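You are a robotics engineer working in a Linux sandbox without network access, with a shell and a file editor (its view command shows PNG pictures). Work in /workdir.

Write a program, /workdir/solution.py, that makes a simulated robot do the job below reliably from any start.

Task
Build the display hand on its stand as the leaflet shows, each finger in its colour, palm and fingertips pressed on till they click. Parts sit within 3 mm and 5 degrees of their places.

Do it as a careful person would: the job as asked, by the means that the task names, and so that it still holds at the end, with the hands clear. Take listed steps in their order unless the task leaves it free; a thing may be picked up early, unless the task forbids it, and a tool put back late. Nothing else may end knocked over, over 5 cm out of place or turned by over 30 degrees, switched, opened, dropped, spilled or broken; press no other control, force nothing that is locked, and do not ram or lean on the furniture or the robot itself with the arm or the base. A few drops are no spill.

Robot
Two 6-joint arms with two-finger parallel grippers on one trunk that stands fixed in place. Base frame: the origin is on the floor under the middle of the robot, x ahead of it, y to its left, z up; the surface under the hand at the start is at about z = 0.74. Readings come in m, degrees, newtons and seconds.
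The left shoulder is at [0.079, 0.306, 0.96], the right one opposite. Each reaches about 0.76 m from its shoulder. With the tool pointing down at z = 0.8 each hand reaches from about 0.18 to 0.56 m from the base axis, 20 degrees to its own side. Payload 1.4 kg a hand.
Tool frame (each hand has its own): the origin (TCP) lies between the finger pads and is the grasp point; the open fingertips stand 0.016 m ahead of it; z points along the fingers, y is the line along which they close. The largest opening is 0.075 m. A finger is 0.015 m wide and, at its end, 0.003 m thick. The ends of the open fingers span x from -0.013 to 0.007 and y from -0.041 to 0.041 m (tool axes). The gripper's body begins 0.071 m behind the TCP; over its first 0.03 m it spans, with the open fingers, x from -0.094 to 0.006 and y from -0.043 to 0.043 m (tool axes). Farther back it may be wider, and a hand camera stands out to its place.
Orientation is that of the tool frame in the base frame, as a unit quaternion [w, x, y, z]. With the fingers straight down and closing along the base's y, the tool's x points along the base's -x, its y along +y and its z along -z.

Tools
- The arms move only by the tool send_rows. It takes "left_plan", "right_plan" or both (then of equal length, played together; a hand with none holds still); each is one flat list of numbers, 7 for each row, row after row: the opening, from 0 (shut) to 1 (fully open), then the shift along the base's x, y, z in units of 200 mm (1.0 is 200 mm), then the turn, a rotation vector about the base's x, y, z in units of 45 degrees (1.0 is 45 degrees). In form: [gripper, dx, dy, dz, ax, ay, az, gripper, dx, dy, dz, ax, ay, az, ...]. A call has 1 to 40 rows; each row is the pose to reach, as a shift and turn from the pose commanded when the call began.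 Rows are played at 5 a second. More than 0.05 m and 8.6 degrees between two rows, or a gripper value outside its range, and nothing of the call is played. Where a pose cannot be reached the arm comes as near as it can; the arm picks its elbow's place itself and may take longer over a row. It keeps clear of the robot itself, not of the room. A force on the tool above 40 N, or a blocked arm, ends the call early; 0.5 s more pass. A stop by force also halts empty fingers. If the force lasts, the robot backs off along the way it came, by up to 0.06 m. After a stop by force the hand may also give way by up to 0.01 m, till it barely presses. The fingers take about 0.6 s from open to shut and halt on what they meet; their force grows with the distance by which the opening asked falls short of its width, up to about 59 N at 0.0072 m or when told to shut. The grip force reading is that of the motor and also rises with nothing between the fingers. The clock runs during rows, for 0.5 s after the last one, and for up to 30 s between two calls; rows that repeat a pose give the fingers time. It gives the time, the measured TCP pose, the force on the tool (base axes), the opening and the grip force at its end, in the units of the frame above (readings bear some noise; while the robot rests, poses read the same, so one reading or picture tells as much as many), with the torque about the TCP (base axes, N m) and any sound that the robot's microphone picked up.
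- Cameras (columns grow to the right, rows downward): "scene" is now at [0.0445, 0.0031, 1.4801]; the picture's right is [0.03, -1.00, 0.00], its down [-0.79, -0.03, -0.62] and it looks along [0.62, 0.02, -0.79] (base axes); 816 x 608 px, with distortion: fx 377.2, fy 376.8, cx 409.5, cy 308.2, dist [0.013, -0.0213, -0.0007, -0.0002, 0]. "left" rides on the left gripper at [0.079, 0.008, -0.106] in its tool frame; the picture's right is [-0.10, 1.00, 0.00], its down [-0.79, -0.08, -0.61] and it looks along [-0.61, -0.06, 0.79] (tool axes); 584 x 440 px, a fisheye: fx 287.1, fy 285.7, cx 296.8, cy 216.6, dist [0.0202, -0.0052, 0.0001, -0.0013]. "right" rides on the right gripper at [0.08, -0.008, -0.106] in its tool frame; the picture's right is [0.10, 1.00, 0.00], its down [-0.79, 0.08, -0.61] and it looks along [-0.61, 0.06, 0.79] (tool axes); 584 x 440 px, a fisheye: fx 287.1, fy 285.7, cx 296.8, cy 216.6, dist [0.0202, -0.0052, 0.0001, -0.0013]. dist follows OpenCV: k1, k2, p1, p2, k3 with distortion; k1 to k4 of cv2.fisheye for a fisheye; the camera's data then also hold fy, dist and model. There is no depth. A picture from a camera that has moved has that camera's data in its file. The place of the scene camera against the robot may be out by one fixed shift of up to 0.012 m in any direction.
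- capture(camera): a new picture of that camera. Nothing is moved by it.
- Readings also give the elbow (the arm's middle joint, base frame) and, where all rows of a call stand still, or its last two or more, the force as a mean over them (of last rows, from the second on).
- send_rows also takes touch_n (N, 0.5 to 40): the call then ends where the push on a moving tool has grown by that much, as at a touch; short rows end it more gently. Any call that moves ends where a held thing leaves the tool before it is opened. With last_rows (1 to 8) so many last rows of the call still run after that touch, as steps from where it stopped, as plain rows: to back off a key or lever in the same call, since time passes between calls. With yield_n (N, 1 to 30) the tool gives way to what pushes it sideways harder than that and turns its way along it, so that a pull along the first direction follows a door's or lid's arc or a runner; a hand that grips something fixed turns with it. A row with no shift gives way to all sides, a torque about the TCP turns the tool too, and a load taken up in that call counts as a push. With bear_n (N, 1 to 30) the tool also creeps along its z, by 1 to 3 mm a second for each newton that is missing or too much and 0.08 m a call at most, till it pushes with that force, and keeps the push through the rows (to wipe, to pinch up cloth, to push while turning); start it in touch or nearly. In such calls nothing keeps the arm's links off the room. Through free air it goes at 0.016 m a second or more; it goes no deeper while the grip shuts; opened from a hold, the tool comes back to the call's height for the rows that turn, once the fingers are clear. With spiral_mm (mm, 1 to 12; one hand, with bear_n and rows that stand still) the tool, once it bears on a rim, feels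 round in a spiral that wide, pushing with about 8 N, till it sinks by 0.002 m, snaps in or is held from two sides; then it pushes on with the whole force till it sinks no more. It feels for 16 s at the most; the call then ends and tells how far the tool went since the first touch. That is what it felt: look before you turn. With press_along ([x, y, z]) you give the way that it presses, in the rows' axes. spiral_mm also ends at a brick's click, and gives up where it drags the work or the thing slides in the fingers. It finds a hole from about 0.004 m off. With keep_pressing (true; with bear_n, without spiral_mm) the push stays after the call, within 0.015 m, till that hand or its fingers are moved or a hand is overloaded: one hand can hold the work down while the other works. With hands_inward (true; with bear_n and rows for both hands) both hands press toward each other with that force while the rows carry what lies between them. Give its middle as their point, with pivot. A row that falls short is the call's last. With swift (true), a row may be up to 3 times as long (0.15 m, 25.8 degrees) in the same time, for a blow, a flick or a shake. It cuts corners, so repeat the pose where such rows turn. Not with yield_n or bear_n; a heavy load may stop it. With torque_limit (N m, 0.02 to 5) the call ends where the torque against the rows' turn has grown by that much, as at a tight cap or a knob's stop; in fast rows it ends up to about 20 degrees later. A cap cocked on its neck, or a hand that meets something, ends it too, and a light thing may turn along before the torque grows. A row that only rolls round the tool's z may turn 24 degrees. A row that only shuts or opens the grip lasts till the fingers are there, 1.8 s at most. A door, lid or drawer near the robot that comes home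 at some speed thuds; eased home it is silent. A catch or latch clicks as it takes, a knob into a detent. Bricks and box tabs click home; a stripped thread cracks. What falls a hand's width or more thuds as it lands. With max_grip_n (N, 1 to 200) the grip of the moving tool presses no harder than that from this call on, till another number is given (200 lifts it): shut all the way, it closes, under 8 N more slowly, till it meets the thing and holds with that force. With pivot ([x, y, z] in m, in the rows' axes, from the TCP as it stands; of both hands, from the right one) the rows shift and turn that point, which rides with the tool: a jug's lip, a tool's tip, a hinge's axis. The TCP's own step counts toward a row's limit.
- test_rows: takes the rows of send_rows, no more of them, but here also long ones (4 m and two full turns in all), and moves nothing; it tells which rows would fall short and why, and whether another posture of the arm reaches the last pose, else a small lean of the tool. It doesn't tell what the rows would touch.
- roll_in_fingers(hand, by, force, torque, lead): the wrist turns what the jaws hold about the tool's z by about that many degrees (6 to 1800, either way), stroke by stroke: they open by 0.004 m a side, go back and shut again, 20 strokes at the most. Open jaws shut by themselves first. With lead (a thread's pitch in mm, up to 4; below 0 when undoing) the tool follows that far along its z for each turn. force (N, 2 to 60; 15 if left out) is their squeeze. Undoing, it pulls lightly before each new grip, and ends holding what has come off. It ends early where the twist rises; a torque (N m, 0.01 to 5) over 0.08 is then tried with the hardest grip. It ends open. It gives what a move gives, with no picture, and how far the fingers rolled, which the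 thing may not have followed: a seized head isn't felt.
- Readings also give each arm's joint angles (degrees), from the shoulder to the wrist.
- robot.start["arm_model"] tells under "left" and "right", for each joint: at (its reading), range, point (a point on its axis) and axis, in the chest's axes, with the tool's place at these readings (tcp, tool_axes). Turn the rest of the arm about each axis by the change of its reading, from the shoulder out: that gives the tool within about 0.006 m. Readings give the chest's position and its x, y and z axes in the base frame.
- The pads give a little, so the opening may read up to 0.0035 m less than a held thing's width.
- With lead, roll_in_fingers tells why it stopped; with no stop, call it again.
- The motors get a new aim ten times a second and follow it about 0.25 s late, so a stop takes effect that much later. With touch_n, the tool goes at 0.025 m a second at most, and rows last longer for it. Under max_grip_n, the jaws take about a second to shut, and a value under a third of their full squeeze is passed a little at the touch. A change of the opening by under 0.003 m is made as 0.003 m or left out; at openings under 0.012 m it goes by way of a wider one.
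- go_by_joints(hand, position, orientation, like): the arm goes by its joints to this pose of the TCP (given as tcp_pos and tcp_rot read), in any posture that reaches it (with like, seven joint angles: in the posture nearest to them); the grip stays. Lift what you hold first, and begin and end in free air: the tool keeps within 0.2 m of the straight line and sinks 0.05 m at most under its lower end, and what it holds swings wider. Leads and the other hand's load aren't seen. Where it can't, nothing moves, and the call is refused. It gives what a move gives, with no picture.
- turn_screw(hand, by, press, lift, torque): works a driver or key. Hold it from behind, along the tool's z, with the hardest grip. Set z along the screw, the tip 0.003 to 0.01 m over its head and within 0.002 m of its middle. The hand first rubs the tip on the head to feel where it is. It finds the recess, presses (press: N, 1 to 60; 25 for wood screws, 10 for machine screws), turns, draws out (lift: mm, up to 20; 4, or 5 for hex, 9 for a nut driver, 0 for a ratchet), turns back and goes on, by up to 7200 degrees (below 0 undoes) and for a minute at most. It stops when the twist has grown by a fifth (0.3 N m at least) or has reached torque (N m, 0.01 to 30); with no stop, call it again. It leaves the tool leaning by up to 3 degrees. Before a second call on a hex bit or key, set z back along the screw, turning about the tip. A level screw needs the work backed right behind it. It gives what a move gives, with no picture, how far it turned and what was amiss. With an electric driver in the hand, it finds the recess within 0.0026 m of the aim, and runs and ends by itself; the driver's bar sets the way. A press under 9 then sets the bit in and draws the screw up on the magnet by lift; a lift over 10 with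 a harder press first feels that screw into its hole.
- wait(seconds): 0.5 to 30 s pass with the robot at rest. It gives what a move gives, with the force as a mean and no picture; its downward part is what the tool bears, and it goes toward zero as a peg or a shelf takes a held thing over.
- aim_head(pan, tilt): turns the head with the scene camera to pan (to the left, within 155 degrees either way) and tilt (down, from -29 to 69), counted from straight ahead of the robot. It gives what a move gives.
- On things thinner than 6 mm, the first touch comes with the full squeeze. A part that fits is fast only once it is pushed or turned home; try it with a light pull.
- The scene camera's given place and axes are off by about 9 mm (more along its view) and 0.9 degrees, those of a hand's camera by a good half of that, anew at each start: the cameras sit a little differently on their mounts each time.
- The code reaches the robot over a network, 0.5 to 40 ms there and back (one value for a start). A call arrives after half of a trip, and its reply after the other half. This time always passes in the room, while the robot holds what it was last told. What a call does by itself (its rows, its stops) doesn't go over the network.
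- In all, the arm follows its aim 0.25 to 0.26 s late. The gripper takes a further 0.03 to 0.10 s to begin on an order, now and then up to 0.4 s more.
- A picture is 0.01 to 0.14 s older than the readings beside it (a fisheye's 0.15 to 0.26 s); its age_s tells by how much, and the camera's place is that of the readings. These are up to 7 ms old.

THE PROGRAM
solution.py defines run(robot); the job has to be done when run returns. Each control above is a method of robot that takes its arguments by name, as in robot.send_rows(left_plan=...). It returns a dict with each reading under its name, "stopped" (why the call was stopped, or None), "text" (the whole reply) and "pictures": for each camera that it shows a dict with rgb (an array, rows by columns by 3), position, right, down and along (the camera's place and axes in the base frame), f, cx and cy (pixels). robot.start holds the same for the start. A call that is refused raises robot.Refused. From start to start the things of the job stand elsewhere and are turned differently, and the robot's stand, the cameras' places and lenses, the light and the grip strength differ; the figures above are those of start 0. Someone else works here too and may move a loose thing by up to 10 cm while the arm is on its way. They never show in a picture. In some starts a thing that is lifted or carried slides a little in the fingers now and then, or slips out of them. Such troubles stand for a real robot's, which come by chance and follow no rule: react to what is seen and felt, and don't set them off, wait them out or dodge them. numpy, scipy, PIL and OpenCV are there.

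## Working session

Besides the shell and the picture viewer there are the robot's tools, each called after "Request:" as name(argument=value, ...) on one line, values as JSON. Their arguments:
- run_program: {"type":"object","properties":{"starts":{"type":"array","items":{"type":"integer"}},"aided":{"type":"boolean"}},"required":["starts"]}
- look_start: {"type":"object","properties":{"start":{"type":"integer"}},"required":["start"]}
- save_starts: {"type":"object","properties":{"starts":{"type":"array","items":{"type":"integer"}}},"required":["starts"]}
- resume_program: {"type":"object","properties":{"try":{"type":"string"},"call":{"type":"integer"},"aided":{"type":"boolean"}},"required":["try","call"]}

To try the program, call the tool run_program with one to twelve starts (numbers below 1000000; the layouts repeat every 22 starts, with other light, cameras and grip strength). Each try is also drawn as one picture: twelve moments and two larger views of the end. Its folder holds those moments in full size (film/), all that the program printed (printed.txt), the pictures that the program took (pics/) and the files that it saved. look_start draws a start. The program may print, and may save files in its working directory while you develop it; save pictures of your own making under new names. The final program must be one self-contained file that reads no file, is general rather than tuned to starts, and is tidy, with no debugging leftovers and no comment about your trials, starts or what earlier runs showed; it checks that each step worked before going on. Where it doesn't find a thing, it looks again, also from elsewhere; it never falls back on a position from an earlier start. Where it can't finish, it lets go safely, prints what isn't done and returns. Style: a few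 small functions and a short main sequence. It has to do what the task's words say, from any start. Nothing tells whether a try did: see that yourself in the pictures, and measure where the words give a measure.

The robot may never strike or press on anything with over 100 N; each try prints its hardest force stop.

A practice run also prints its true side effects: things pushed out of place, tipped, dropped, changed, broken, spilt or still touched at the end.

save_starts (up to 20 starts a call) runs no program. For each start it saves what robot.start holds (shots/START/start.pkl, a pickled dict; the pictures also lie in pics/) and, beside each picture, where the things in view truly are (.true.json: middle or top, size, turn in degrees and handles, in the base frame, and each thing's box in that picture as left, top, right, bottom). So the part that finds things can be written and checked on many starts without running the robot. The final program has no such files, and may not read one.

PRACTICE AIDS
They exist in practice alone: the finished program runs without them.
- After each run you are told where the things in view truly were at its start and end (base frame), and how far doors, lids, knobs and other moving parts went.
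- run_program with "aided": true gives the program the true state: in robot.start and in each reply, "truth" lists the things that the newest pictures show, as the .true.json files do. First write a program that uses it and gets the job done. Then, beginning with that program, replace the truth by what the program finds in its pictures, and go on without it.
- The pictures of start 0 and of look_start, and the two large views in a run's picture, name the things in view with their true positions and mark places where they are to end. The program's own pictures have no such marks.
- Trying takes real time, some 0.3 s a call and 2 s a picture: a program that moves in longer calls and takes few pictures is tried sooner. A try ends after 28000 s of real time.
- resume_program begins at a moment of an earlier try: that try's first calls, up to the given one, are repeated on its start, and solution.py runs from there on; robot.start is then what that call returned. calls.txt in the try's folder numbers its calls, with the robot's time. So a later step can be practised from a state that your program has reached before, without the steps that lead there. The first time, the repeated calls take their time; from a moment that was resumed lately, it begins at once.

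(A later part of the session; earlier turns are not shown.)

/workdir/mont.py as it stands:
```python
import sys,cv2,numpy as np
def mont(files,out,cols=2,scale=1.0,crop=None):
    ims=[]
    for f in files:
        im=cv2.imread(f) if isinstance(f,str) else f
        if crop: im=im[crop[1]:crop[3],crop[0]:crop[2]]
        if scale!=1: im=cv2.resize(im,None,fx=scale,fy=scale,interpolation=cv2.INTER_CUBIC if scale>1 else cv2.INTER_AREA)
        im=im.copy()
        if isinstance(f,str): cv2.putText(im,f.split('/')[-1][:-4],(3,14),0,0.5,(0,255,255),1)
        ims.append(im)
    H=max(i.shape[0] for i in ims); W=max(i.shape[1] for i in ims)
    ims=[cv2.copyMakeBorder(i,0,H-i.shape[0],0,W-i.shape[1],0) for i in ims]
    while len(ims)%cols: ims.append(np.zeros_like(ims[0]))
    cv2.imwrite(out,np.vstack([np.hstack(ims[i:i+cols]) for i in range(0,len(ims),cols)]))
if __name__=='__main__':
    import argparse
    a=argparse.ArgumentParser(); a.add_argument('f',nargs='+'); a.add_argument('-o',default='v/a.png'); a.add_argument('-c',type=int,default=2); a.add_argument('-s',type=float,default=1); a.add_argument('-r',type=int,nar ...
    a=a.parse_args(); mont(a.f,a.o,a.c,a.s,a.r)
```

Request:
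run_program(starts=[110,111,112,113,114,115,116,117,118,119,120], aided=false)

```text
start 110: the program ran to its end; ended at 850 s after 463 calls; force stops 0; side effects: none; picture: runs/038_start110/film.png
truly, at the start (base frame, m): hand stand middle [0.476, -0.042, 0.777], turned -95.0 degrees; cuff middle [0.325, 0.005, 0.752], turned -53.0 degrees; wrist ring middle [0.423, -0.303, 0.747], turned 41.0 degrees; long finger segment middle [0.346, -0.074, 0.757], turned 131.0 degrees; long finger segment middle [0.562, -0.266, 0.755], turned -97.0 degrees; short finger segment middle [0.488, -0.18, 0.749], turned 12.0 degrees; long finger segment middle [0.416, -0.158, 0.758], turned -103.0 degrees; short finger segment middle [0.46, 0.37, 0.751], turned -42.0 degrees; long finger segment middle [0.369, 0.114, 0.756], turned -92.0 degrees; short finger segment middle [0.421, -0.418, 0.749], turned 13.0 degrees; long finger segment middle [0.366, -0.266, 0.752], turned -19.0 degrees; short finger segment middle [0.427, 0.234, 0.747], turned -82.0 degrees; palm middle [0.629, -0.149, 0.809], turned -69.0 degrees; fingertip middle [0.36, 0.375, 0.749], turned -177.0 degrees; fingertip middle [0.506, 0.138, 0.749], turned -61.0 degrees; fingertip middle [0.442, 0.131, 0.749], turned 160.0 degrees
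truly, at the end (base frame, m): hand stand middle [0.476, -0.042, 0.777], turned -95.0 degrees; cuff middle [0.476, -0.043, 0.766], turned 29.0 degrees; wrist ring middle [0.476, -0.042, 0.785], turned 168.0 degrees; long finger segment middle [0.48, 0.02, 0.846], turned 125.0 degrees; long finger segment middle [0.478, -0.006, 0.878], turned -42.0 degrees; short finger segment middle [0.478, -0.006, 0.903], turned 77.0 degrees; long finger segment middle [0.476, -0.03, 0.881], turned -76.0 degrees; short finger segment middle [0.476, -0.03, 0.91], turned -86.0 degrees; long finger segment middle [0.475, -0.054, 0.879], turned -86.0 degrees; short finger segment middle [0.475, -0.054, 0.904], turned 81.0 degrees; long finger segment middle [0.474, -0.077, 0.875], turned 19.0 degrees; short finger segment middle [0.473, -0.078, 0.895], turned -88.0 degrees; palm middle [0.476, -0.029, 0.862], turned -94.0 degrees; fingertip middle [0.476, -0.03, 0.931], turned -110.0 degrees; fingertip middle [0.478, -0.006, 0.922], turned 136.0 degrees; fingertip middle [0.48, 0.019, 0.873], turned 71.0 degrees

start 111: the program ran to its end; ended at 990 s after 563 calls; force stops 1, the hardest at 44 N; side effects: none; picture: runs/038_start111/film.png
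truly, at the start (base frame, m): hand stand middle [0.488, 0.061, 0.777], turned -105.0 degrees; cuff middle [0.258, 0.207, 0.752], turned 49.0 degrees; wrist ring middle [0.284, -0.314, 0.747], turned -3.0 degrees; long finger segment middle [0.329, 0.384, 0.757], turned 54.0 degrees; long finger segment middle [0.375, -0.109, 0.755], turned 160.0 degrees; short finger segment middle [0.612, 0.034, 0.749], turned 83.0 degrees; long finger segment middle [0.391, 0.046, 0.758], turned -75.0 degrees; short finger segment middle [0.517, 0.346, 0.751], turned -158.0 degrees; long finger segment middle [0.489, 0.475, 0.756], turned -113.0 degrees; short finger segment middle [0.544, -0.333, 0.749], turned -98.0 degrees; long finger segment middle [0.369, 0.185, 0.752], turned 158.0 degrees; short finger segment middle [0.483, 0.209, 0.747], turned 66.0 degrees; palm middle [0.463, -0.131, 0.809], turned -76.0 degrees; fingertip middle [0.265, 0.32, 0.749], turned -75.0 degrees; fingertip middle [0.519, -0.214, 0.749], turned -126.0 degrees; fingertip middle [0.367, 0.342, 0.749], turned 94.0 degrees
truly, at the end (base frame, m): hand stand middle [0.421, 0.003, 0.777], turned -64.0 degrees; cuff middle [0.422, 0.003, 0.766], turned 54.0 degrees; wrist ring middle [0.422, 0.003, 0.785], turned -36.0 degrees; long finger segment middle [0.395, 0.058, 0.846], turned 28.0 degrees; long finger segment middle [0.405, 0.036, 0.878], turned -179.0 degrees; short finger segment middle [0.406, 0.036, 0.903], turned -101.0 degrees; long finger segment middle [0.416, 0.014, 0.881], turned -99.0 degrees; short finger segment middle [0.416, 0.014, 0.91], turned 109.0 degrees; long finger segment middle [0.426, -0.008, 0.879], turned -115.0 degrees; short finger segment middle [0.427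, -0.008, 0.904], turned -41.0 degrees; long finger segment middle [0.436, -0.029, 0.875], turned 177.0 degrees; short finger segment middle [0.437, -0.03, 0.895], turned 40.0 degrees; palm middle [0.416, 0.014, 0.862], turned -64.0 degrees; fingertip middle [0.394, 0.058, 0.874], turned 136.0 degrees; fingertip middle [0.426, -0.008, 0.925], turned -97.0 degrees; fingertip middle [0.406, 0.035, 0.924], turned 74.0 degrees

start 112: the program ran to its end; ended at 809 s after 458 calls; force stops 0; side effects: none; picture: runs/038_start112/film.png
truly, at the start (base frame, m): hand stand middle [0.28, 0.19, 0.777], turned -88.0 degrees; cuff middle [0.395, 0.394, 0.752], turned -140.0 degrees; wrist ring middle [0.324, -0.311, 0.747], turned -162.0 degrees; long finger segment middle [0.387, 0.221, 0.757], turned -164.0 degrees; long finger segment middle [0.593, -0.085, 0.755], turned 12.0 degrees; short finger segment middle [0.311, 0.003, 0.749], turned 37.0 degrees; long finger segment middle [0.45, -0.032, 0.758], turned 74.0 degrees; short finger segment middle [0.404, 0.112, 0.751], turned -128.0 degrees; long finger segment middle [0.379, 0.036, 0.756], turned -85.0 degrees; short finger segment middle [0.616, -0.271, 0.749], turned -129.0 degrees; long finger segment middle [0.463, 0.072, 0.752], turned 67.0 degrees; short finger segment middle [0.459, 0.126, 0.747], turned -92.0 degrees; palm middle [0.484, -0.202, 0.809], turned -88.0 degrees; fingertip middle [0.506, 0.015, 0.749], turned 143.0 degrees; fingertip middle [0.56, -0.13, 0.749], turned 157.0 degrees; fingertip middle [0.383, 0.502, 0.749], turned 151.0 degrees
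truly, at the end (base frame, m): hand stand middle [0.28, 0.19, 0.777], turned -88.0 degrees; cuff middle [0.279, 0.19, 0.766], turned 155.0 degrees; wrist ring middle [0.28, 0.19, 0.785], turned -134.0 degrees; long finger segment middle [0.278, 0.252, 0.846], turned -103.0 degrees; long finger segment middle [0.279, 0.226, 0.878], turned 72.0 degrees; short finger segment middle [0.279, 0.227, 0.903], turned -4.0 degrees; long finger segment middle [0.28, 0.203, 0.881], turned 42.0 degrees; short finger segment middle [0.28, 0.202, 0.91], turned -97.0 degrees; long finger segment middle [0.281, 0.178, 0.879], turned -108.0 degrees; short finger segment middle [0.28, 0.178, 0.904], turned -36.0 degrees; long finger segment middle [0.281, 0.154, 0.875], turned -9.0 degrees; short finger segment middle [0.282, 0.154, 0.895], turned -157.0 degrees; palm middle [0.28, 0.203, 0.862], turned -88.0 degrees; fingertip middle [0.278, 0.252, 0.873], turned 90.0 degrees; fingertip middle [0.28, 0.178, 0.924], turned -63.0 degrees; fingertip middle [0.279, 0.226, 0.922], turned 97.0 degrees

start 113: the program ran to its end; ended at 924 s after 477 calls; force stops 0; side effects: none; picture: runs/038_start113/film.png
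truly, at the start (base frame, m): hand stand middle [0.433, 0.188, 0.777], turned -25.0 degrees; cuff middle [0.264, 0.237, 0.752], turned -35.0 degrees; wrist ring middle [0.342, -0.098, 0.747], turned 42.0 degrees; long finger segment middle [0.34, 0.045, 0.757], turned -154.0 degrees; long finger segment middle [0.25, -0.271, 0.755], turned 179.0 degrees; short finger segment middle [0.391, 0.301, 0.749], turned 57.0 degrees; long finger segment middle [0.44, -0.08, 0.758], turned -81.0 degrees; short finger segment middle [0.303, 0.362, 0.751], turned -162.0 degrees; long finger segment middle [0.559, 0.306, 0.756], turned -63.0 degrees; short finger segment middle [0.395, -0.05, 0.749], turned 78.0 degrees; long finger segment middle [0.389, -0.273, 0.752], turned 51.0 degrees; short finger segment middle [0.535, 0.349, 0.747], turned -161.0 degrees; palm middle [0.478, -0.182, 0.809], turned -123.0 degrees; fingertip middle [0.474, 0.043, 0.749], turned -61.0 degrees; fingertip middle [0.336, -0.211, 0.749], turned 32.0 degrees; fingertip middle [0.238, 0.114, 0.749], turned -122.0 degrees
truly, at the end (base frame, m): hand stand middle [0.433, 0.188, 0.777], turned -25.0 degrees; cuff middle [0.433, 0.188, 0.766], turned 22.0 degrees; wrist ring middle [0.433, 0.188, 0.785], turned 13.0 degrees; long finger segment middle [0.378, 0.214, 0.846], turned -137.0 degrees; long finger segment middle [0.401, 0.203, 0.878], turned -74.0 degrees; short finger segment middle [0.4, 0.203, 0.903], turned 31.0 degrees; long finger segment middle [0.423, 0.193, 0.881], turned -50.0 degrees; short finger segment middle [0.423, 0.193, 0.91], turned 126.0 degrees; long finger segment middle [0.444, 0.183, 0.879], turned -90.0 degrees; short finger segment middle [0.445, 0.183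, 0.904], turned 100.0 degrees; long finger segment middle [0.466, 0.173, 0.875], turned 86.0 degrees; short finger segment middle [0.466, 0.173, 0.895], turned -133.0 degrees; palm middle [0.422, 0.193, 0.862], turned -25.0 degrees; fingertip middle [0.444, 0.183, 0.924], turned 140.0 degrees; fingertip middle [0.378, 0.214, 0.873], turned -175.0 degrees; fingertip middle [0.422, 0.193, 0.931], turned 155.0 degrees

start 114: the program ran to its end; ended at 1023 s after 559 calls; force stops 0; side effects: none; picture: runs/038_start114/film.png
truly, at the start (base frame, m): hand stand middle [0.48, 0.046, 0.777], turned -113.0 degrees; cuff middle [0.313, 0.123, 0.752], turned -56.0 degrees; wrist ring middle [0.75, -0.041, 0.747], turned -101.0 degrees; long finger segment middle [0.638, 0.184, 0.757], turned -162.0 degrees; long finger segment middle [0.601, 0.084, 0.755], turned 84.0 degrees; short finger segment middle [0.453, 0.406, 0.749], turned -59.0 degrees; long finger segment middle [0.289, -0.073, 0.758], turned 179.0 degrees; short finger segment middle [0.527, 0.302, 0.751], turned 110.0 degrees; long finger segment middle [0.542, 0.237, 0.756], turned 114.0 degrees; short finger segment middle [0.401, -0.074, 0.749], turned 129.0 degrees; long finger segment middle [0.436, -0.394, 0.752], turned 35.0 degrees; short finger segment middle [0.555, 0.409, 0.747], turned -151.0 degrees; palm middle [0.589, -0.086, 0.809], turned -89.0 degrees; fingertip middle [0.428, 0.231, 0.749], turned 140.0 degrees; fingertip middle [0.443, -0.073, 0.749], turned -5.0 degrees; fingertip middle [0.334, 0.422, 0.749], turned 168.0 degrees
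truly, at the end (base frame, m): hand stand middle [0.48, 0.046, 0.777], turned -113.0 degrees; cuff middle [0.481, 0.047, 0.766], turned -144.0 degrees; wrist ring middle [0.48, 0.046, 0.785], turned -133.0 degrees; long finger segment middle [0.504, 0.103, 0.846], turned 131.0 degrees; long finger segment middle [0.494, 0.079, 0.878], turned 89.0 degrees; short finger segment middle [0.494, 0.08, 0.903], turned -114.0 degrees; long finger segment middle [0.485, 0.057, 0.881], turned -131.0 degrees; short finger segment middle [0.485, 0.057, 0.91], turned 57.0 degrees; long finger segment middle [0.475, 0.035, 0.879], turned 103.0 degrees; short finger segment middle [0.476, 0.035, 0.904], turned 165.0 degrees; long finger segment middle [0.466, 0.013, 0.875], turned 87.0 degrees; short finger segment middle [0.466, 0.013, 0.895], turned 150.0 degrees; palm middle [0.485, 0.058, 0.862], turned -113.0 degrees; fingertip middle [0.504, 0.103, 0.873], turned 82.0 degrees; fingertip middle [0.466, 0.013, 0.913], turned -126.0 degrees; fingertip middle [0.476, 0.035, 0.924], turned -117.0 degrees

start 115: the program ran to its end; ended at 885 s after 485 calls; force stops 0; side effects: none; picture: runs/038_start115/film.png
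truly, at the start (base frame, m): hand stand middle [0.513, 0.081, 0.777], turned 153.0 degrees; cuff middle [0.415, 0.21, 0.752], turned -85.0 degrees; wrist ring middle [0.369, -0.227, 0.747], turned -161.0 degrees; long finger segment middle [0.595, 0.247, 0.757], turned -173.0 degrees; long finger segment middle [0.506, -0.03, 0.755], turned 52.0 degrees; short finger segment middle [0.393, 0.512, 0.749], turned 71.0 degrees; long finger segment middle [0.564, -0.195, 0.758], turned -167.0 degrees; short finger segment middle [0.534, 0.266, 0.751], turned -126.0 degrees; long finger segment middle [0.351, 0.286, 0.756], turned -97.0 degrees; short finger segment middle [0.318, 0.042, 0.749], turned -131.0 degrees; long finger segment middle [0.303, 0.145, 0.752], turned -138.0 degrees; short finger segment middle [0.371, 0.367, 0.747], turned -177.0 degrees; palm middle [0.693, -0.026, 0.809], turned -125.0 degrees; fingertip middle [0.328, 0.202, 0.749], turned 55.0 degrees; fingertip middle [0.424, -0.138, 0.749], turned -22.0 degrees; fingertip middle [0.385, 0.06, 0.749], turned 61.0 degrees
truly, at the end (base frame, m): hand stand middle [0.513, 0.081, 0.777], turned 153.0 degrees; cuff middle [0.512, 0.082, 0.766], turned -5.0 degrees; wrist ring middle [0.512, 0.081, 0.785], turned -116.0 degrees; long finger segment middle [0.458, 0.109, 0.846], turned 174.0 degrees; long finger segment middle [0.48, 0.098, 0.878], turned 58.0 degrees; short finger segment middle [0.48, 0.098, 0.903], turned 22.0 degrees; long finger segment middle [0.502, 0.087, 0.881], turned -151.0 degrees; short finger segment middle [0.502, 0.087, 0.91], turned -145.0 degrees; long finger segment middle [0.523, 0.076, 0.879], turned 176.0 degrees; short finger segment middle [0.523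, 0.076, 0.904], turned -113.0 degrees; long finger segment middle [0.544, 0.065, 0.875], turned -71.0 degrees; short finger segment middle [0.544, 0.065, 0.895], turned -176.0 degrees; palm middle [0.501, 0.087, 0.862], turned -27.0 degrees; fingertip middle [0.48, 0.097, 0.922], turned 154.0 degrees; fingertip middle [0.545, 0.065, 0.913], turned -88.0 degrees; fingertip middle [0.502, 0.087, 0.931], turned 171.0 degrees

start 116: the program ran to its end; ended at 926 s after 507 calls; force stops 0; side effects: none; picture: runs/038_start116/film.png
truly, at the start (base frame, m): hand stand middle [0.493, 0.051, 0.777], turned 136.0 degrees; cuff middle [0.448, 0.212, 0.752], turned 66.0 degrees; wrist ring middle [0.336, -0.036, 0.747], turned 174.0 degrees; long finger segment middle [0.3, -0.228, 0.757], turned 94.0 degrees; long finger segment middle [0.351, -0.114, 0.755], turned -161.0 degrees; short finger segment middle [0.399, 0.298, 0.749], turned 156.0 degrees; long finger segment middle [0.527, -0.313, 0.758], turned 173.0 degrees; short finger segment middle [0.384, 0.4, 0.751], turned 86.0 degrees; long finger segment middle [0.556, 0.346, 0.756], turned -24.0 degrees; short finger segment middle [0.613, -0.061, 0.749], turned -94.0 degrees; long finger segment middle [0.479, -0.116, 0.752], turned -136.0 degrees; short finger segment middle [0.278, 0.037, 0.747], turned -178.0 degrees; palm middle [0.555, -0.124, 0.809], turned -82.0 degrees; fingertip middle [0.335, 0.075, 0.749], turned -103.0 degrees; fingertip middle [0.453, -0.203, 0.749], turned -15.0 degrees; fingertip middle [0.342, 0.275, 0.749], turned 38.0 degrees
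truly, at the end (base frame, m): hand stand middle [0.493, 0.051, 0.777], turned 136.0 degrees; cuff middle [0.493, 0.051, 0.766], turned 158.0 degrees; wrist ring middle [0.493, 0.051, 0.785], turned -66.0 degrees; long finger segment middle [0.448, 0.094, 0.846], turned 145.0 degrees; long finger segment middle [0.467, 0.076, 0.878], turned -128.0 degrees; short finger segment middle [0.467, 0.076, 0.903], turned 114.0 degrees; long finger segment middle [0.484, 0.06, 0.881], turned -169.0 degrees; short finger segment middle [0.484, 0.059, 0.91], turned 26.0 degrees; long finger segment middle [0.502, 0.043, 0.879], turned -82.0 degrees; short finger segment middle [0.502, 0.043, 0.904], turned -30.0 degrees; long finger segment middle [0.518, 0.026, 0.875], turned -137.0 degrees; short finger segment middle [0.518, 0.026, 0.895], turned -159.0 degrees; palm middle [0.484, 0.06, 0.862], turned -44.0 degrees; fingertip middle [0.449, 0.094, 0.874], turned 136.0 degrees; fingertip middle [0.519, 0.026, 0.914], turned -92.0 degrees; fingertip middle [0.502, 0.043, 0.924], turned 148.0 degrees

start 117: the program ran to its end; ended at 836 s after 474 calls; force stops 0; side effects: none; picture: runs/038_start117/film.png
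truly, at the start (base frame, m): hand stand middle [0.464, 0.005, 0.777], turned 106.0 degrees; cuff middle [0.326, 0.224, 0.752], turned -119.0 degrees; wrist ring middle [0.337, -0.211, 0.747], turned -117.0 degrees; long finger segment middle [0.511, 0.224, 0.757], turned 177.0 degrees; long finger segment middle [0.5, -0.272, 0.755], turned -32.0 degrees; short finger segment middle [0.254, -0.138, 0.749], turned -162.0 degrees; long finger segment middle [0.223, 0.086, 0.758], turned -35.0 degrees; short finger segment middle [0.352, 0.036, 0.751], turned 167.0 degrees; long finger segment middle [0.403, 0.373, 0.756], turned 22.0 degrees; short finger segment middle [0.325, -0.404, 0.749], turned -18.0 degrees; long finger segment middle [0.353, -0.031, 0.752], turned 164.0 degrees; short finger segment middle [0.248, 0.003, 0.747], turned -97.0 degrees; palm middle [0.592, -0.161, 0.809], turned -93.0 degrees; fingertip middle [0.273, 0.293, 0.749], turned -75.0 degrees; fingertip middle [0.198, -0.099, 0.749], turned 150.0 degrees; fingertip middle [0.466, 0.192, 0.749], turned -159.0 degrees
truly, at the end (base frame, m): hand stand middle [0.464, 0.006, 0.777], turned 107.0 degrees; cuff middle [0.464, 0.006, 0.766], turned -46.0 degrees; wrist ring middle [0.464, 0.006, 0.785], turned 152.0 degrees; long finger segment middle [0.447, 0.065, 0.846], turned 141.0 degrees; long finger segment middle [0.454, 0.04, 0.878], turned 30.0 degrees; short finger segment middle [0.455, 0.04, 0.903], turned -115.0 degrees; long finger segment middle [0.461, 0.017, 0.881], turned -117.0 degrees; short finger segment middle [0.461, 0.017, 0.91], turned 160.0 degrees; long finger segment middle [0.467, -0.005, 0.879], turned -68.0 degrees; short finger segment middle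 [0.467, -0.006, 0.904], turned 133.0 degrees; long finger segment middle [0.475, -0.029, 0.875], turned -161.0 degrees; short finger segment middle [0.475, -0.029, 0.895], turned -111.0 degrees; palm middle [0.461, 0.018, 0.862], turned -74.0 degrees; fingertip middle [0.447, 0.065, 0.873], turned 137.0 degrees; fingertip middle [0.475, -0.029, 0.913], turned -13.0 degrees; fingertip middle [0.454, 0.04, 0.922], turned 77.0 degrees

start 118: the program ran to its end; ended at 846 s after 490 calls; force stops 0; side effects: none; picture: runs/038_start118/film.png
truly, at the start (base frame, m): hand stand middle [0.352, -0.143, 0.777], turned -115.0 degrees; cuff middle [0.44, 0.143, 0.752], turned 167.0 degrees; wrist ring middle [0.299, -0.309, 0.747], turned 169.0 degrees; long finger segment middle [0.333, 0.259, 0.757], turned -110.0 degrees; long finger segment middle [0.655, -0.141, 0.755], turned 20.0 degrees; short finger segment middle [0.434, 0.268, 0.749], turned -1.0 degrees; long finger segment middle [0.33, 0.045, 0.758], turned 64.0 degrees; short finger segment middle [0.535, 0.207, 0.751], turned -100.0 degrees; long finger segment middle [0.322, 0.169, 0.756], turned -85.0 degrees; short finger segment middle [0.489, -0.311, 0.749], turned -97.0 degrees; long finger segment middle [0.236, -0.098, 0.752], turned -52.0 degrees; short finger segment middle [0.338, 0.334, 0.747], turned -37.0 degrees; palm middle [0.491, -0.169, 0.809], turned -83.0 degrees; fingertip middle [0.453, -0.007, 0.749], turned -55.0 degrees; fingertip middle [0.427, -0.303, 0.749], turned 72.0 degrees; fingertip middle [0.421, 0.309, 0.749], turned 75.0 degrees
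truly, at the end (base frame, m): hand stand middle [0.352, -0.143, 0.777], turned -115.0 degrees; cuff middle [0.353, -0.143, 0.766], turned 142.0 degrees; wrist ring middle [0.352, -0.143, 0.785], turned -128.0 degrees; long finger segment middle [0.378, -0.088, 0.846], turned -135.0 degrees; long finger segment middle [0.368, -0.111, 0.878], turned 56.0 degrees; short finger segment middle [0.368, -0.111, 0.903], turned -86.0 degrees; long finger segment middle [0.357, -0.133, 0.881], turned 63.0 degrees; short finger segment middle [0.358, -0.132, 0.91], turned -139.0 degrees; long finger segment middle [0.347, -0.154, 0.879], turned -108.0 degrees; short finger segment middle [0.347, -0.154, 0.904], turned -29.0 degrees; long finger segment middle [0.337, -0.175, 0.875], turned 163.0 degrees; short finger segment middle [0.337, -0.176, 0.895], turned -80.0 degrees; palm middle [0.358, -0.132, 0.862], turned -116.0 degrees; fingertip middle [0.368, -0.111, 0.922], turned -114.0 degrees; fingertip middle [0.337, -0.176, 0.913], turned -99.0 degrees; fingertip middle [0.379, -0.088, 0.873], turned 111.0 degrees

start 119: the program ran to its end; ended at 741 s after 433 calls; force stops 0; side effects: none; picture: runs/038_start119/film.png
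truly, at the start (base frame, m): hand stand middle [0.388, 0.265, 0.777], turned 94.0 degrees; cuff middle [0.397, 0.121, 0.752], turned -104.0 degrees; wrist ring middle [0.31, -0.087, 0.747], turned -65.0 degrees; long finger segment middle [0.592, 0.397, 0.757], turned 62.0 degrees; long finger segment middle [0.561, -0.168, 0.755], turned 108.0 degrees; short finger segment middle [0.409, 0.507, 0.749], turned 36.0 degrees; long finger segment middle [0.551, -0.102, 0.758], turned 93.0 degrees; short finger segment middle [0.546, 0.322, 0.751], turned 59.0 degrees; long finger segment middle [0.623, 0.23, 0.756], turned -166.0 degrees; short finger segment middle [0.448, -0.121, 0.749], turned -61.0 degrees; long finger segment middle [0.319, 0.002, 0.752], turned 15.0 degrees; short finger segment middle [0.246, 0.364, 0.747], turned 81.0 degrees; palm middle [0.548, 0.076, 0.809], turned -97.0 degrees; fingertip middle [0.302, 0.144, 0.749], turned 156.0 degrees; fingertip middle [0.314, -0.165, 0.749], turned 48.0 degrees; fingertip middle [0.487, 0.494, 0.749], turned -8.0 degrees
truly, at the end (base frame, m): hand stand middle [0.388, 0.264, 0.777], turned 94.0 degrees; cuff middle [0.388, 0.264, 0.766], turned -83.0 degrees; wrist ring middle [0.388, 0.264, 0.785], turned -44.0 degrees; long finger segment middle [0.385, 0.325, 0.846], turned 1.0 degrees; long finger segment middle [0.386, 0.3, 0.878], turned 125.0 degrees; short finger segment middle [0.386, 0.3, 0.903], turned -78.0 degrees; long finger segment middle [0.387, 0.277, 0.881], turned 95.0 degrees; short finger segment middle [0.387, 0.276, 0.91], turned 27.0 degrees; long finger segment middle [0.389, 0.252, 0.879], turned -110.0 degrees; short finger segment middle [0.388, 0.252, 0.904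], turned -68.0 degrees; long finger segment middle [0.39, 0.228, 0.875], turned 4.0 degrees; short finger segment middle [0.39, 0.228, 0.895], turned -89.0 degrees; palm middle [0.387, 0.277, 0.862], turned -87.0 degrees; fingertip middle [0.386, 0.3, 0.922], turned 110.0 degrees; fingertip middle [0.39, 0.228, 0.913], turned -114.0 degrees; fingertip middle [0.387, 0.276, 0.931], turned -102.0 degrees

start 120: the program ran to its end; ended at 703 s after 438 calls; force stops 0; side effects: none; picture: runs/038_start120/film.png
truly, at the start (base frame, m): hand stand middle [0.468, -0.011, 0.777], turned 16.0 degrees; cuff middle [0.598, 0.429, 0.752], turned 179.0 degrees; wrist ring middle [0.564, 0.167, 0.747], turned 39.0 degrees; long finger segment middle [0.443, 0.57, 0.757], turned 80.0 degrees; long finger segment middle [0.657, -0.127, 0.755], turned -89.0 degrees; short finger segment middle [0.53, 0.307, 0.749], turned 76.0 degrees; long finger segment middle [0.438, 0.133, 0.758], turned 160.0 degrees; short finger segment middle [0.358, 0.462, 0.751], turned 145.0 degrees; long finger segment middle [0.422, 0.436, 0.756], turned -11.0 degrees; short finger segment middle [0.286, 0.098, 0.749], turned 114.0 degrees; long finger segment middle [0.679, 0.029, 0.752], turned -161.0 degrees; short finger segment middle [0.422, 0.365, 0.747], turned 153.0 degrees; palm middle [0.6, -0.073, 0.809], turned -96.0 degrees; fingertip middle [0.363, 0.19, 0.749], turned 100.0 degrees; fingertip middle [0.451, 0.179, 0.749], turned 23.0 degrees; fingertip middle [0.401, 0.487, 0.749], turned 164.0 degrees
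truly, at the end (base frame, m): hand stand middle [0.468, -0.011, 0.777], turned 16.0 degrees; cuff middle [0.468, -0.011, 0.766], turned 119.0 degrees; wrist ring middle [0.469, -0.011, 0.785], turned -10.0 degrees; long finger segment middle [0.409, -0.029, 0.846], turned 33.0 degrees; long finger segment middle [0.434, -0.022, 0.878], turned -57.0 degrees; short finger segment middle [0.434, -0.021, 0.903], turned 11.0 degrees; long finger segment middle [0.457, -0.015, 0.881], turned 138.0 degrees; short finger segment middle [0.457, -0.015, 0.91], turned 70.0 degrees; long finger segment middle [0.48, -0.008, 0.879], turned -37.0 degrees; short finger segment middle [0.48, -0.008, 0.904], turned 54.0 degrees; long finger segment middle [0.503, -0.001, 0.875], turned -115.0 degrees; short finger segment middle [0.503, -0.001, 0.895], turned 159.0 degrees; palm middle [0.456, -0.015, 0.862], turned 16.0 degrees; fingertip middle [0.457, -0.015, 0.931], turned -162.0 degrees; fingertip middle [0.434, -0.021, 0.922], turned 137.0 degrees; fingertip middle [0.503, -0.001, 0.913], turned 75.0 degrees
```

```bash
cd /workdir && for d in runs/038_*; do echo "$d printed: $(cat $d/printed.txt | head -3) snaps: $(grep -c snap $d/calls.txt)"; done; ls runs/038_start111; head -5 runs/038_start111/calls.txt; grep -n -i "stop\|snap\|block" runs/038_start111/calls.txt | cut -c1-220 | head -30
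```

```text
runs/038_start110 printed:  snaps: 0
runs/038_start111 printed:  snaps: 0
runs/038_start112 printed:  snaps: 0
runs/038_start113 printed:  snaps: 0
runs/038_start114 printed:  snaps: 0
runs/038_start115 printed:  snaps: 0
runs/038_start116 printed:  snaps: 0
runs/038_start117 printed:  snaps: 0
runs/038_start118 printed:  snaps: 0
runs/038_start119 printed:  snaps: 0
runs/038_start120 printed:  snaps: 0
calls.txt
film
film.png
pics
printed.txt
solution.py
1 4.1 s send_rows
2 7.5 s send_rows
3 7.5 s capture
4 14.7 s send_rows
5 14.8 s capture
```

View /workdir/runs/038_start111/film.png

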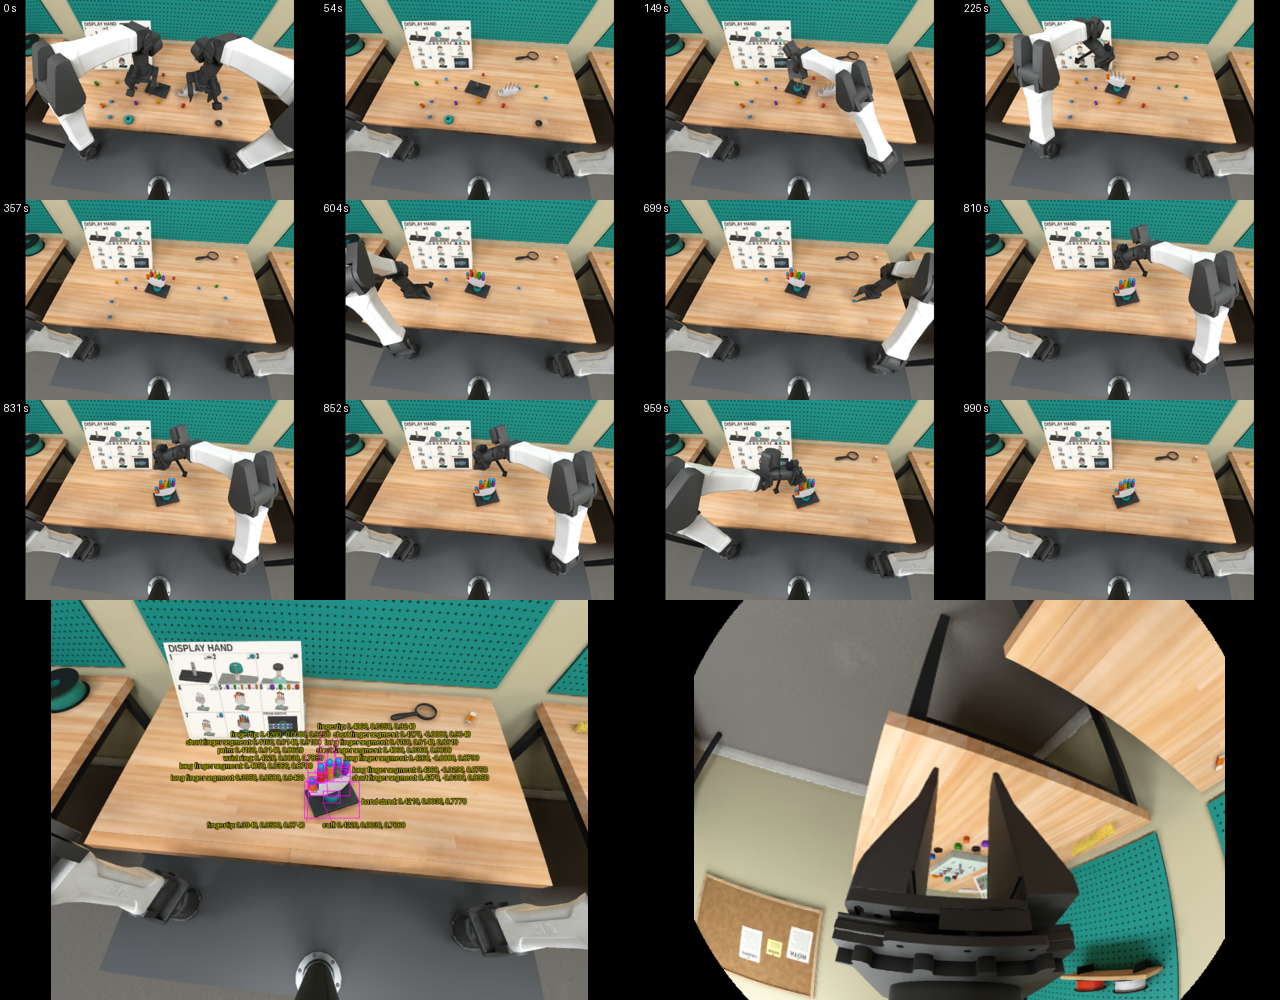

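```bash
cd /workdir && awk '$2>690 && $2<900' runs/038_start111/calls.txt | tr '\n' ';' | sed 's/ s send_rows/m/g; s/ s capture/c/g'; echo; ls runs/038_start111/pics | grep png | tail -75 | tr '\n' ' '; ls runs/038_start111/film; cat res.py | head -60; cat dbg.py | head -150
```

```text
396 690.6m;397 690.6c;398 699.1m;399 700.5m;400 700.5c;401 702.1m;402 702.2c;403 703.6m;404 705.4m;405 705.4c;406 711.1m;407 713.1m;408 713.1c;409 714.8m;410 714.9c;411 715.1c;412 716.4m;413 720.4m;414 722.5m;415 725.7m;416 726.8m;417 728.4m;418 728.4c;419 752.8m;420 756.8m;421 756.8c;422 758.4m;423 758.5c;424 759.5m;425 760.4m;426 761.5m;427 763.3m;428 763.3c;429 769.2m;430 770.0m;431 770.0c;432 771.7m;433 772.8m;434 774.6m;435 774.6c;436 782.0m;437 783.2m;438 788.7m;439 790.0m;440 790.0c;441 791.7m;442 791.7c;443 793.0m;444 794.5m;445 794.6c;446 799.8m;447 799.9c;448 801.0m;449 801.0c;450 801.3c;451 803.1m;452 804.1m;453 805.1m;454 806.0m;455 806.0c;456 807.0c;457 808.8m;458 808.9c;459 809.9c;460 812.0m;461 814.2m;462 815.5m;463 816.7m;464 816.7c;465 818.0c;466 819.8m;467 821.9m;468 823.5m;469 824.6m;470 824.7c;471 825.8c;472 827.6m;473 827.7c;474 828.4c;475 830.1m;476 830.1c;477 831.4c;478 833.1m;479 835.3m;480 836.9m;481 838.0m;482 838.0c;483 838.6c;484 840.3m;485 840.4c;486 840.9c;487 842.6m;488 844.8m;489 846.1m;490 847.3m;491 847.3c;492 848.6c;493 850.3m;494 850.4c;495 851.8c;496 853.5m;497 857.5m;498 859.6m;499 861.4m;500 862.5m;501 862.6c;502 863.2c;503 864.8m;504 864.8c;505 865.5c;506 867.0m;507 869.2m;508 870.5m;509 875.6m;510 875.6c;511 877.8m;512 879.0m;513 880.7m;514 880.8c;515 887.6m;516 887.6c;517 889.6m;518 889.6c;519 893.5m;520 893.6c;
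399_left.png 403_left.png 406_left.png 408_left.png 409_scene.png 412_left.png 413_scene.png 420_left.png 425_right.png 427_right.png 433_right.png 435_right.png 439_right.png 443_right.png 445_right.png 448_right.png 451_right.png 453_right.png 454_scene.png 461_right.png 465_left.png 467_left.png 472_left.png 475_left.png 479_left.png 484_right.png 486_right.png 490_right.png 492_right.png 494_right.png 495_scene.png 500_right.png 501_scene.png 503_right.png 504_scene.png 509_right.png 510_scene.png 515_right.png 516_scene.png 518_right.png 519_scene.png 521_right.png 522_scene.png 527_right.png 528_scene.png 530_right.png 531_scene.png 536_right.png 537_scene.png 539_right.png 540_scene.png 546_right.png 547_scene.png 549_right.png 550_scene.png 555_right.png 559_right.png 561_scene.png 563_scene.png 565_left.png 567_left.png 569_left.png 574_left.png 576_left.png 581_left.png 583_left.png 585_left.png 589_left.png 592_left.png 594_left.png 595_scene.png 597_left.png 598_scene.png 605_left.png 608_right.png 00_0s.png
01_54s.png
02_149s.png
03_225s.png
04_357s.png
05_604s.png
06_699s.png
07_810s.png
08_831s.png
09_852s.png
10_959s.png
11_990s.png
def resumed(robot,run,look,call=None):
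    """Builder in the state of a finished run just before its look number `look`."""
    import glob
    d=glob.glob(f'/workdir/runs/{run}')[0]; log=pickle.load(open(d+'/log.pkl','rb')); now=robot.start
    robot.start=log[0][2]; v=VERB[0]; b=Builder(robot); robot.start=now
    sn,c,cam=pickle.load(open(f'{d}/snap/{look:03d}.pkl','rb')); restore(b.world,sn); call=call or c
    for h,a in b.arms.items():
        cmd=forward(h,joint_reading(log[0][2],h))[0]
        for n,kw,r in log[1:call+1]:
            if n=='send_rows' and h+'_plan' in kw:
                row=np.array(kw[h+'_plan'][-6:]); a.opening=kw[h+'_plan'][-7]*OPEN
                cmd=frame(cmd[:3,3]+row[:3]*.2,turn(*row[3:]*45*DEG)@cmd[:3,:3])
                if r['stopped']: cmd=forward(h,joint_reading(r,h))[0]
        a.aim=joints_for(h,cmd); a.load=next((t for t in b.things.values() if t.parent is a.model),None); a.span=now[h+'_width']
    b.world.take(now); robot.n=call
    b.area=ConvexHull([t['centre'][:2] for t in log[0][2]['truth']]).equations if log[0][2].get('truth') else None
    return b
def threading_of(b):
    arm=next(a for a in b.arms.values() if a.load); t=arm.load
    seats=[s for s in sum(leaflet(b.things),[]) if t.name.startswith(s.part)]
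    seat=min(seats,key=lambda s:np.linalg.norm((s.places(t)[0].T-t.pose())[:2,3])); L=inverse(seat.support.pose())@t.pose()
    target=frame(np.array([seat.x,0,seat.z])*MM,turn(z=heading(L[:3,0])))
    return Threading(arm,seat,target)
import pickle,time,sys
np.set_printoptions(precision=2,suppress=True,linewidth=200)
def draw(s,scale=1.5):
    im=cv2.resize(np.clip(s.picture.rgb[...,::-1]*255,0,255).astype(np.uint8),None,fx=scale,fy=scale,interpolation=cv2.INTER_CUBIC)
    so=s.solids_in_view()
    for t in s.things:
        if not t.known: continue
        X,uv,n,sh=s.contour(t,s.relative(t)[0],so)
        c=(0,0,255) if t.lost else (0,255,255) if t in s.fits else (255,0,255)
        for u in uv: cv2.circle(im,tuple(map(int,np.round((u+.5)*scale-.5))),0,c,-1)
        if len(uv): cv2.putText(im,'%.2f'%s.fits.get(t,0),(int(uv[:,0].max()*scale)+2,int(uv[:,1].mean()*scale)),0,.35,c,1)
    return im
HCOL={.034:'long orange segment',.031:'long red segment',.018:'short red segment',.036:'long yellow segment',.022:'short yellow segment',.032:'long green segment',.019:'short green segment',.025:'long purple segment',.015:'short purple segment'}
def true_map(truth,w):
    out={}
    for t in truth:
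        n=t['name']; c=np.array(t['centre'])
        if 'segment' in n: n=HCOL.get(t['size'][2])
        if n=='hand stand': n='stand'
        if n=='fingertip':
            c2=[x for x in w.things.values() if x.colour=='blue' and x.known]
            n=min(c2,key=lambda x:np.linalg.norm(x.middle()-c)).name if c2 else None
        if n in w.things: out[n]=t
    return out
def centre(t):
    P=np.vstack([s.corners for s in t.solids]); return apply(t.pose(),(P.min(0)+P.max(0))/2)
def compare(truth,w):
    m={n:t for n,t in true_map(truth,w).items() if w.things[n].known}
    A=np.array([centre(w.things[n]) for n in m]); B=np.array([t['centre'] for t in m.values()])
    ok=np.linalg.norm(A-B-np.median(A-B,0),axis=1)<.025
    a,b=A[ok,:2]-A[ok,:2].mean(0),B[ok,:2]-B[ok,:2].mean(0); th=np.arctan2((a[:,0]*b[:,1]-a[:,1]*b[:,0]).sum(),(a*b).sum())
    G=frame(np.r_[B[ok,:2].mean(0),0],turn(z=th))@frame(np.r_[-A[ok,:2].mean(0),0]); e=(apply(G,A)-B)/MM; out={}
    for (n,t),x in zip(m.items(),e):
        T=G@w.things[n].pose(); y=None
        if n in('stand','palm'): y=wrap(heading(T[:3,0])-t['yaw']*DEG,np.pi if n=='stand' else 2*np.pi)/DEG
        if 'tip' in n: y=wrap(heading(T[:3,2])-t['yaw']*DEG)/DEG if abs(T[2,2])<.5 else 999
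        out[n]=(x,y)
    return out,G
def zoom(s,t,scale=4,T=None,pad=14):
    X,uv,n,sh=s.contour(t,s.relative(t)[0] if T is None else T,s.solids_in_view()); o=s.picture.edges(t.colour,uv,n,2)
    a=np.maximum(uv.min(0)-pad,0).astype(int); b=(uv.max(0)+pad).astype(int)
    im=cv2.resize(np.clip(s.picture.rgb[a[1]:b[1],a[0]:b[0],::-1]**.7*255,0,255).astype(np.uint8),None,fx=scale,fy=scale,interpolation=cv2.INTER_CUBIC)
    P=lambda u:tuple(map(int,np.round((u-a+.5)*scale-.5)))
    for u,m,e in zip(uv,n,o):
        if np.isnan(e): cv2.circle(im,P(u),1,(0,0,255),-1)
        else: cv2.line(im,P(u),P(u+m*e*5),(0,255,0)); cv2.circle(im,P(u),0,(255,255,255),-1)
    return im
def snap(w):
    pn=lambda p:None if p is None else p.name if isinstance(p,Thing) else p.hand
    node=lambda n:{k:(pn(v) if k=='parent' else v) for k,v in vars(n).items() if k not in('belief','solids','skin','failures')}
    return dict(x=w.belief.x.copy(),P=w.belief.P.copy(),things={k:node(t) for k,t in w.things.items()},cams={k:node(t) for k,t in w.cameras.items()},arms={h:{k:v for k,v in vars(a).items() if k!='belief'} for h,a in w.arms.items()},
        rest={k:(v if k!='reading' else {a:b for a,b in v.items() if a!='pictures'}) for k,v in vars(w).items() if k not in('robot','belief','things','cameras','arms')})
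def restore(w,s):
    for k,v in s["things"].items():
        v.pop("weight",0)
        if "judged_from" in v: v["may_have_toppled"]=v.pop("judged_from")>0
    w.belief.x,w.belief.P=s['x'].copy(),s['P'].copy(); vars(w).update(s['rest'])
    for h in w.arms: vars(w.arms[h]).update(s['arms'][h])
    for D,S in((w.things,s['things']),(w.cameras,s['cams'])):
        for k,n in D.items(): vars(n).update(S[k]); n.parent=w.things.get(n.parent) or w.arms.get(n.parent)
```

```bash
cd /workdir/runs/038_start111/pics && python3 /workdir/mont.py 413_scene.png 420_left.png 425_right.png 427_right.png 448_right.png 451_right.png 453_right.png 454_scene.png 461_right.png 465_left.png 484_right.png 486_right.png 490_right.png 492_right.png 494_right.png 495_scene.png -c 4 -s 0.6 -o /workdir/v/a.png; cat /workdir/dev.py
```

```text
# ---- development harness
import pickle,time,sys,traceback,os
def P(*a):
    with open('out.txt','a') as f: print(*a,file=f)
class Tap:
    def __init__(s,robot): s.r=robot; s.start=robot.start; s.Refused=robot.Refused; s.log=[('start',None,robot.start)]; s.n=0; s.truth=robot.start.get('truth'); s.real=0
    def __getattr__(s,name):
        def f(**kw):
            t=time.time(); r=getattr(s.r,name)(**kw); s.real+=time.time()-t; s.n+=1
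            if 'truth' in r and r['truth']: s.truth=r['truth']
            s.log.append((name,kw,{k:({c:{a:b for a,b in p.items() if a!='rgb'} for c,p in v.items()} if k=='pictures' else v) for k,v in r.items()}))
            extra=[l for l in r['text'].split('\n') if l and not l.startswith(('t:','left_','right_','chest','head','stops so','stopped in')) and 'joints allow' not in l]
            if name!='capture' and (extra or r['stopped']): P('  !',s.n,r['stopped'],extra)
            return r
        return f
LOOKS=[0]; VERB=[1]; TAP=[None]; SAVE=[True]
W=[None]; _sight=World.sight
def sight(s,*a,**k): W[0]=s; return _sight(s,*a,**k)
World.sight=sight
_study=Sight.study
def study(s,*a,**k):
    arm=s.camera.parent; pre=arm.pose() if arm else None; held=[t for t in s.things if isinstance(t.parent,ArmModel) and arm in(None,t.parent)]; h0=[t.local() for t in held]
    os.makedirs('snap',exist_ok=True); pickle.dump((snap(W[0]),TAP[0].n,arm.hand if arm else 'scene'),open(f'snap/{LOOKS[0]+1:03d}.pkl','wb'))
    f=_study(s,*a,**k); LOOKS[0]+=1; s.LAST=f; globals()['LAST']=s
    if SAVE[0]: os.makedirs('see',exist_ok=True); cv2.imwrite(f'see/{LOOKS[0]:03d}.jpg',draw(s),[1,85])
    if OBSERVE: collect(s,.3)
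    if VERB[0]:
        d=inverse(pre)@arm.pose() if arm else np.eye(4); lost=[t.name for t in s.things if t.lost or not t.known]
        P(f'  look {LOOKS[0]} call {TAP[0].n}',arm.hand[0] if arm else 's',len(f),'min %.2f'%min(f.values(),default=0),'d %.1f %.2f'%(np.linalg.norm(d[:3,3])/MM,np.linalg.norm(rotvec(d))/DEG),
          *[f"held {f.get(t,0):.2f} d{(t.local()-T)[:3,3]/MM} {rotvec(t.local()@inverse(T))/DEG}" for t,T in zip(held,h0)],*(['lost',lost] if lost else []))
    return f
Sight.study=study; OBSERVE=False
_shift=Arm.shift
def shift(s,c):
    q=s.model.q; r=_shift(s,c)
    if VERB[0]>1: P('    shift',c/DEG,'got',(s.model.q-q)/DEG)
    return r
Arm.shift=shift
def true_of(w,t):
    tr=TAP[0].truth
    if not tr: return None
    c=centre(t); kind={'stand':'hand stand'}.get(t.name,t.name.split()[-1] if 'tip' not in t.name else 'fingertip')
    o=[x for x in tr if kind in x['name']]
    if not o: return None
    return min(o,key=lambda x:np.linalg.norm(np.array(x['centre'])-c))
def tell(w,*ts):
    for t in ts:
        x=true_of(w,t)
        if x: P('   true',t.name,np.array(x['centre'])*1000,'yaw',x['yaw'],'tilt',x['tilt'],'z',np.array(x['foot_top_z'])*1000,'| est-true',(centre(t)-x['centre'])*1000,'tilt %.1f'%(np.arccos(np.clip(t.pose()[2,2],-1,1))/DEG))
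def wrapm(cls,name,before=None,after=None):
    f=getattr(cls,name)
    def g(s,*a,**k):
        if before: before(s,*a,**k)
        try: r=f(s,*a,**k)
        except Slipped: P(f'  SLIP in {name} call',TAP[0].n); raise
        if after: after(s,r,*a,**k)
        return r
    setattr(cls,name,g)
def gs(g): return f"{g.hand[0]}{g.hold.lean}"+(f'/{g.hold.skew}' if g.hold.skew else '')
def after_carry(s,r,m,seat=None):
    t=m.thing
    if seat and t.parent is seat.support: P('  SEATED',t.name,(t.local()[:3,3]/MM-(seat.x,0,seat.z)),'call',TAP[0].n)
    else: P('  NOW',t.name,t.middle(),t.pose()[:3,2],'lost' if t.lost else '')
    tell(s.world,t)
wrapm(Builder,'carry',lambda s,m,seat=None:P('MOVE',m.thing.name,gs(m.grip),'seat %d'%seat.x if seat else 'stop'+str(m.put.place.T[:2,3])+('up' if m.put.place.T[2,2]>.5 else 'lying'),'cost %.1f %.1f h %.0f'%(m.take.cost,m.put.cost,m.put.height/MM),'from',m.thing.middle()[:2],'call',TAP[0].n),after_carry)
wrapm(Builder,'drag',lambda s,t,a,*r:P('DRAG',t.name,a.hand,t.middle(),'call',TAP[0].n),lambda s,r,t,*a:P('  NOW',t.middle(),t.lost))
wrapm(Builder,'free',lambda s,t:P('FREE',t.name,t.middle(),'call',TAP[0].n))
wrapm(Builder,'unseen',None,lambda s,r,p:P('  UNSEEN' if r else '  seen',[t.name for t in r],'z',np.array([t.local()[2,3] for t in p])/MM,'fit',np.array([LAST.fits.get(t,0) for t in p])))
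wrapm(Builder,'overview',lambda s:P(' OVERVIEW',[t.name for t in s.things.values() if t.lost or not t.known]))
wrapm(Builder,'take',None,lambda s,r,a,m:P('  took' if r else '  NOT TAKEN','width',a.span))
wrapm(Threading,'attempt',None,lambda s,r,a,l:P('  in' if r else '  MISS',a,s.offset()/MM,s.arm.read('wrist_force')))
wrapm(Threading,'align',lambda s,a:globals().update(THR=s))
wrapm(Arm,'dip',None,lambda s,r,*a:P('   dip',THR.offset()/MM-(0,0,THR.seat.entry)))
wrapm(Arm,'wiggle',None,lambda s,r,*a:P('   wiggle',THR.offset()/MM-(0,0,THR.seat.entry)))
PU=[]
wrapm(Arm,'push',None,lambda s,r,T,f:PU.append('%d:%.1f'%(f,THR.offset()[2]/MM)))
wrapm(Arm,'regrip',None,lambda s,r:PU.append('R'))
wrapm(Threading,'press_home',lambda s:PU.clear(),lambda s,r:P('   click',r,'pushes',','.join(PU)))
_run=globals().get('EXPERIMENT') or run
def run(robot):
    tap=TAP[0]=Tap(robot); t0=time.time()
    try: _run(tap); P('END',W[0] and [t.name for t in W[0].loose()])
    except Exception: P(traceback.format_exc()); print(traceback.format_exc()[-600:])
    P('real %.0f in calls %.0f calls %d looks %d'%(time.time()-t0,tap.real,tap.n,LOOKS[0])); pickle.dump(tap.log,open('log.pkl','wb'))
    if OBSERVE: pickle.dump({k:[(vars(o[0]),o[1].name,*o[2:]) for o in v] for k,v in OBS.items()},open('obs.pkl','wb'))
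_nudge=Arm.nudge
def nudge(s,point,T,within,dipping=False):
    r=_nudge(s,point,T,within,dipping); P('   nudge',np.array(r)/MM,'rot %.1f'%(np.linalg.norm(rotvec(T@inverse(s.pose())))/DEG)); return r
Arm.nudge=nudge
```

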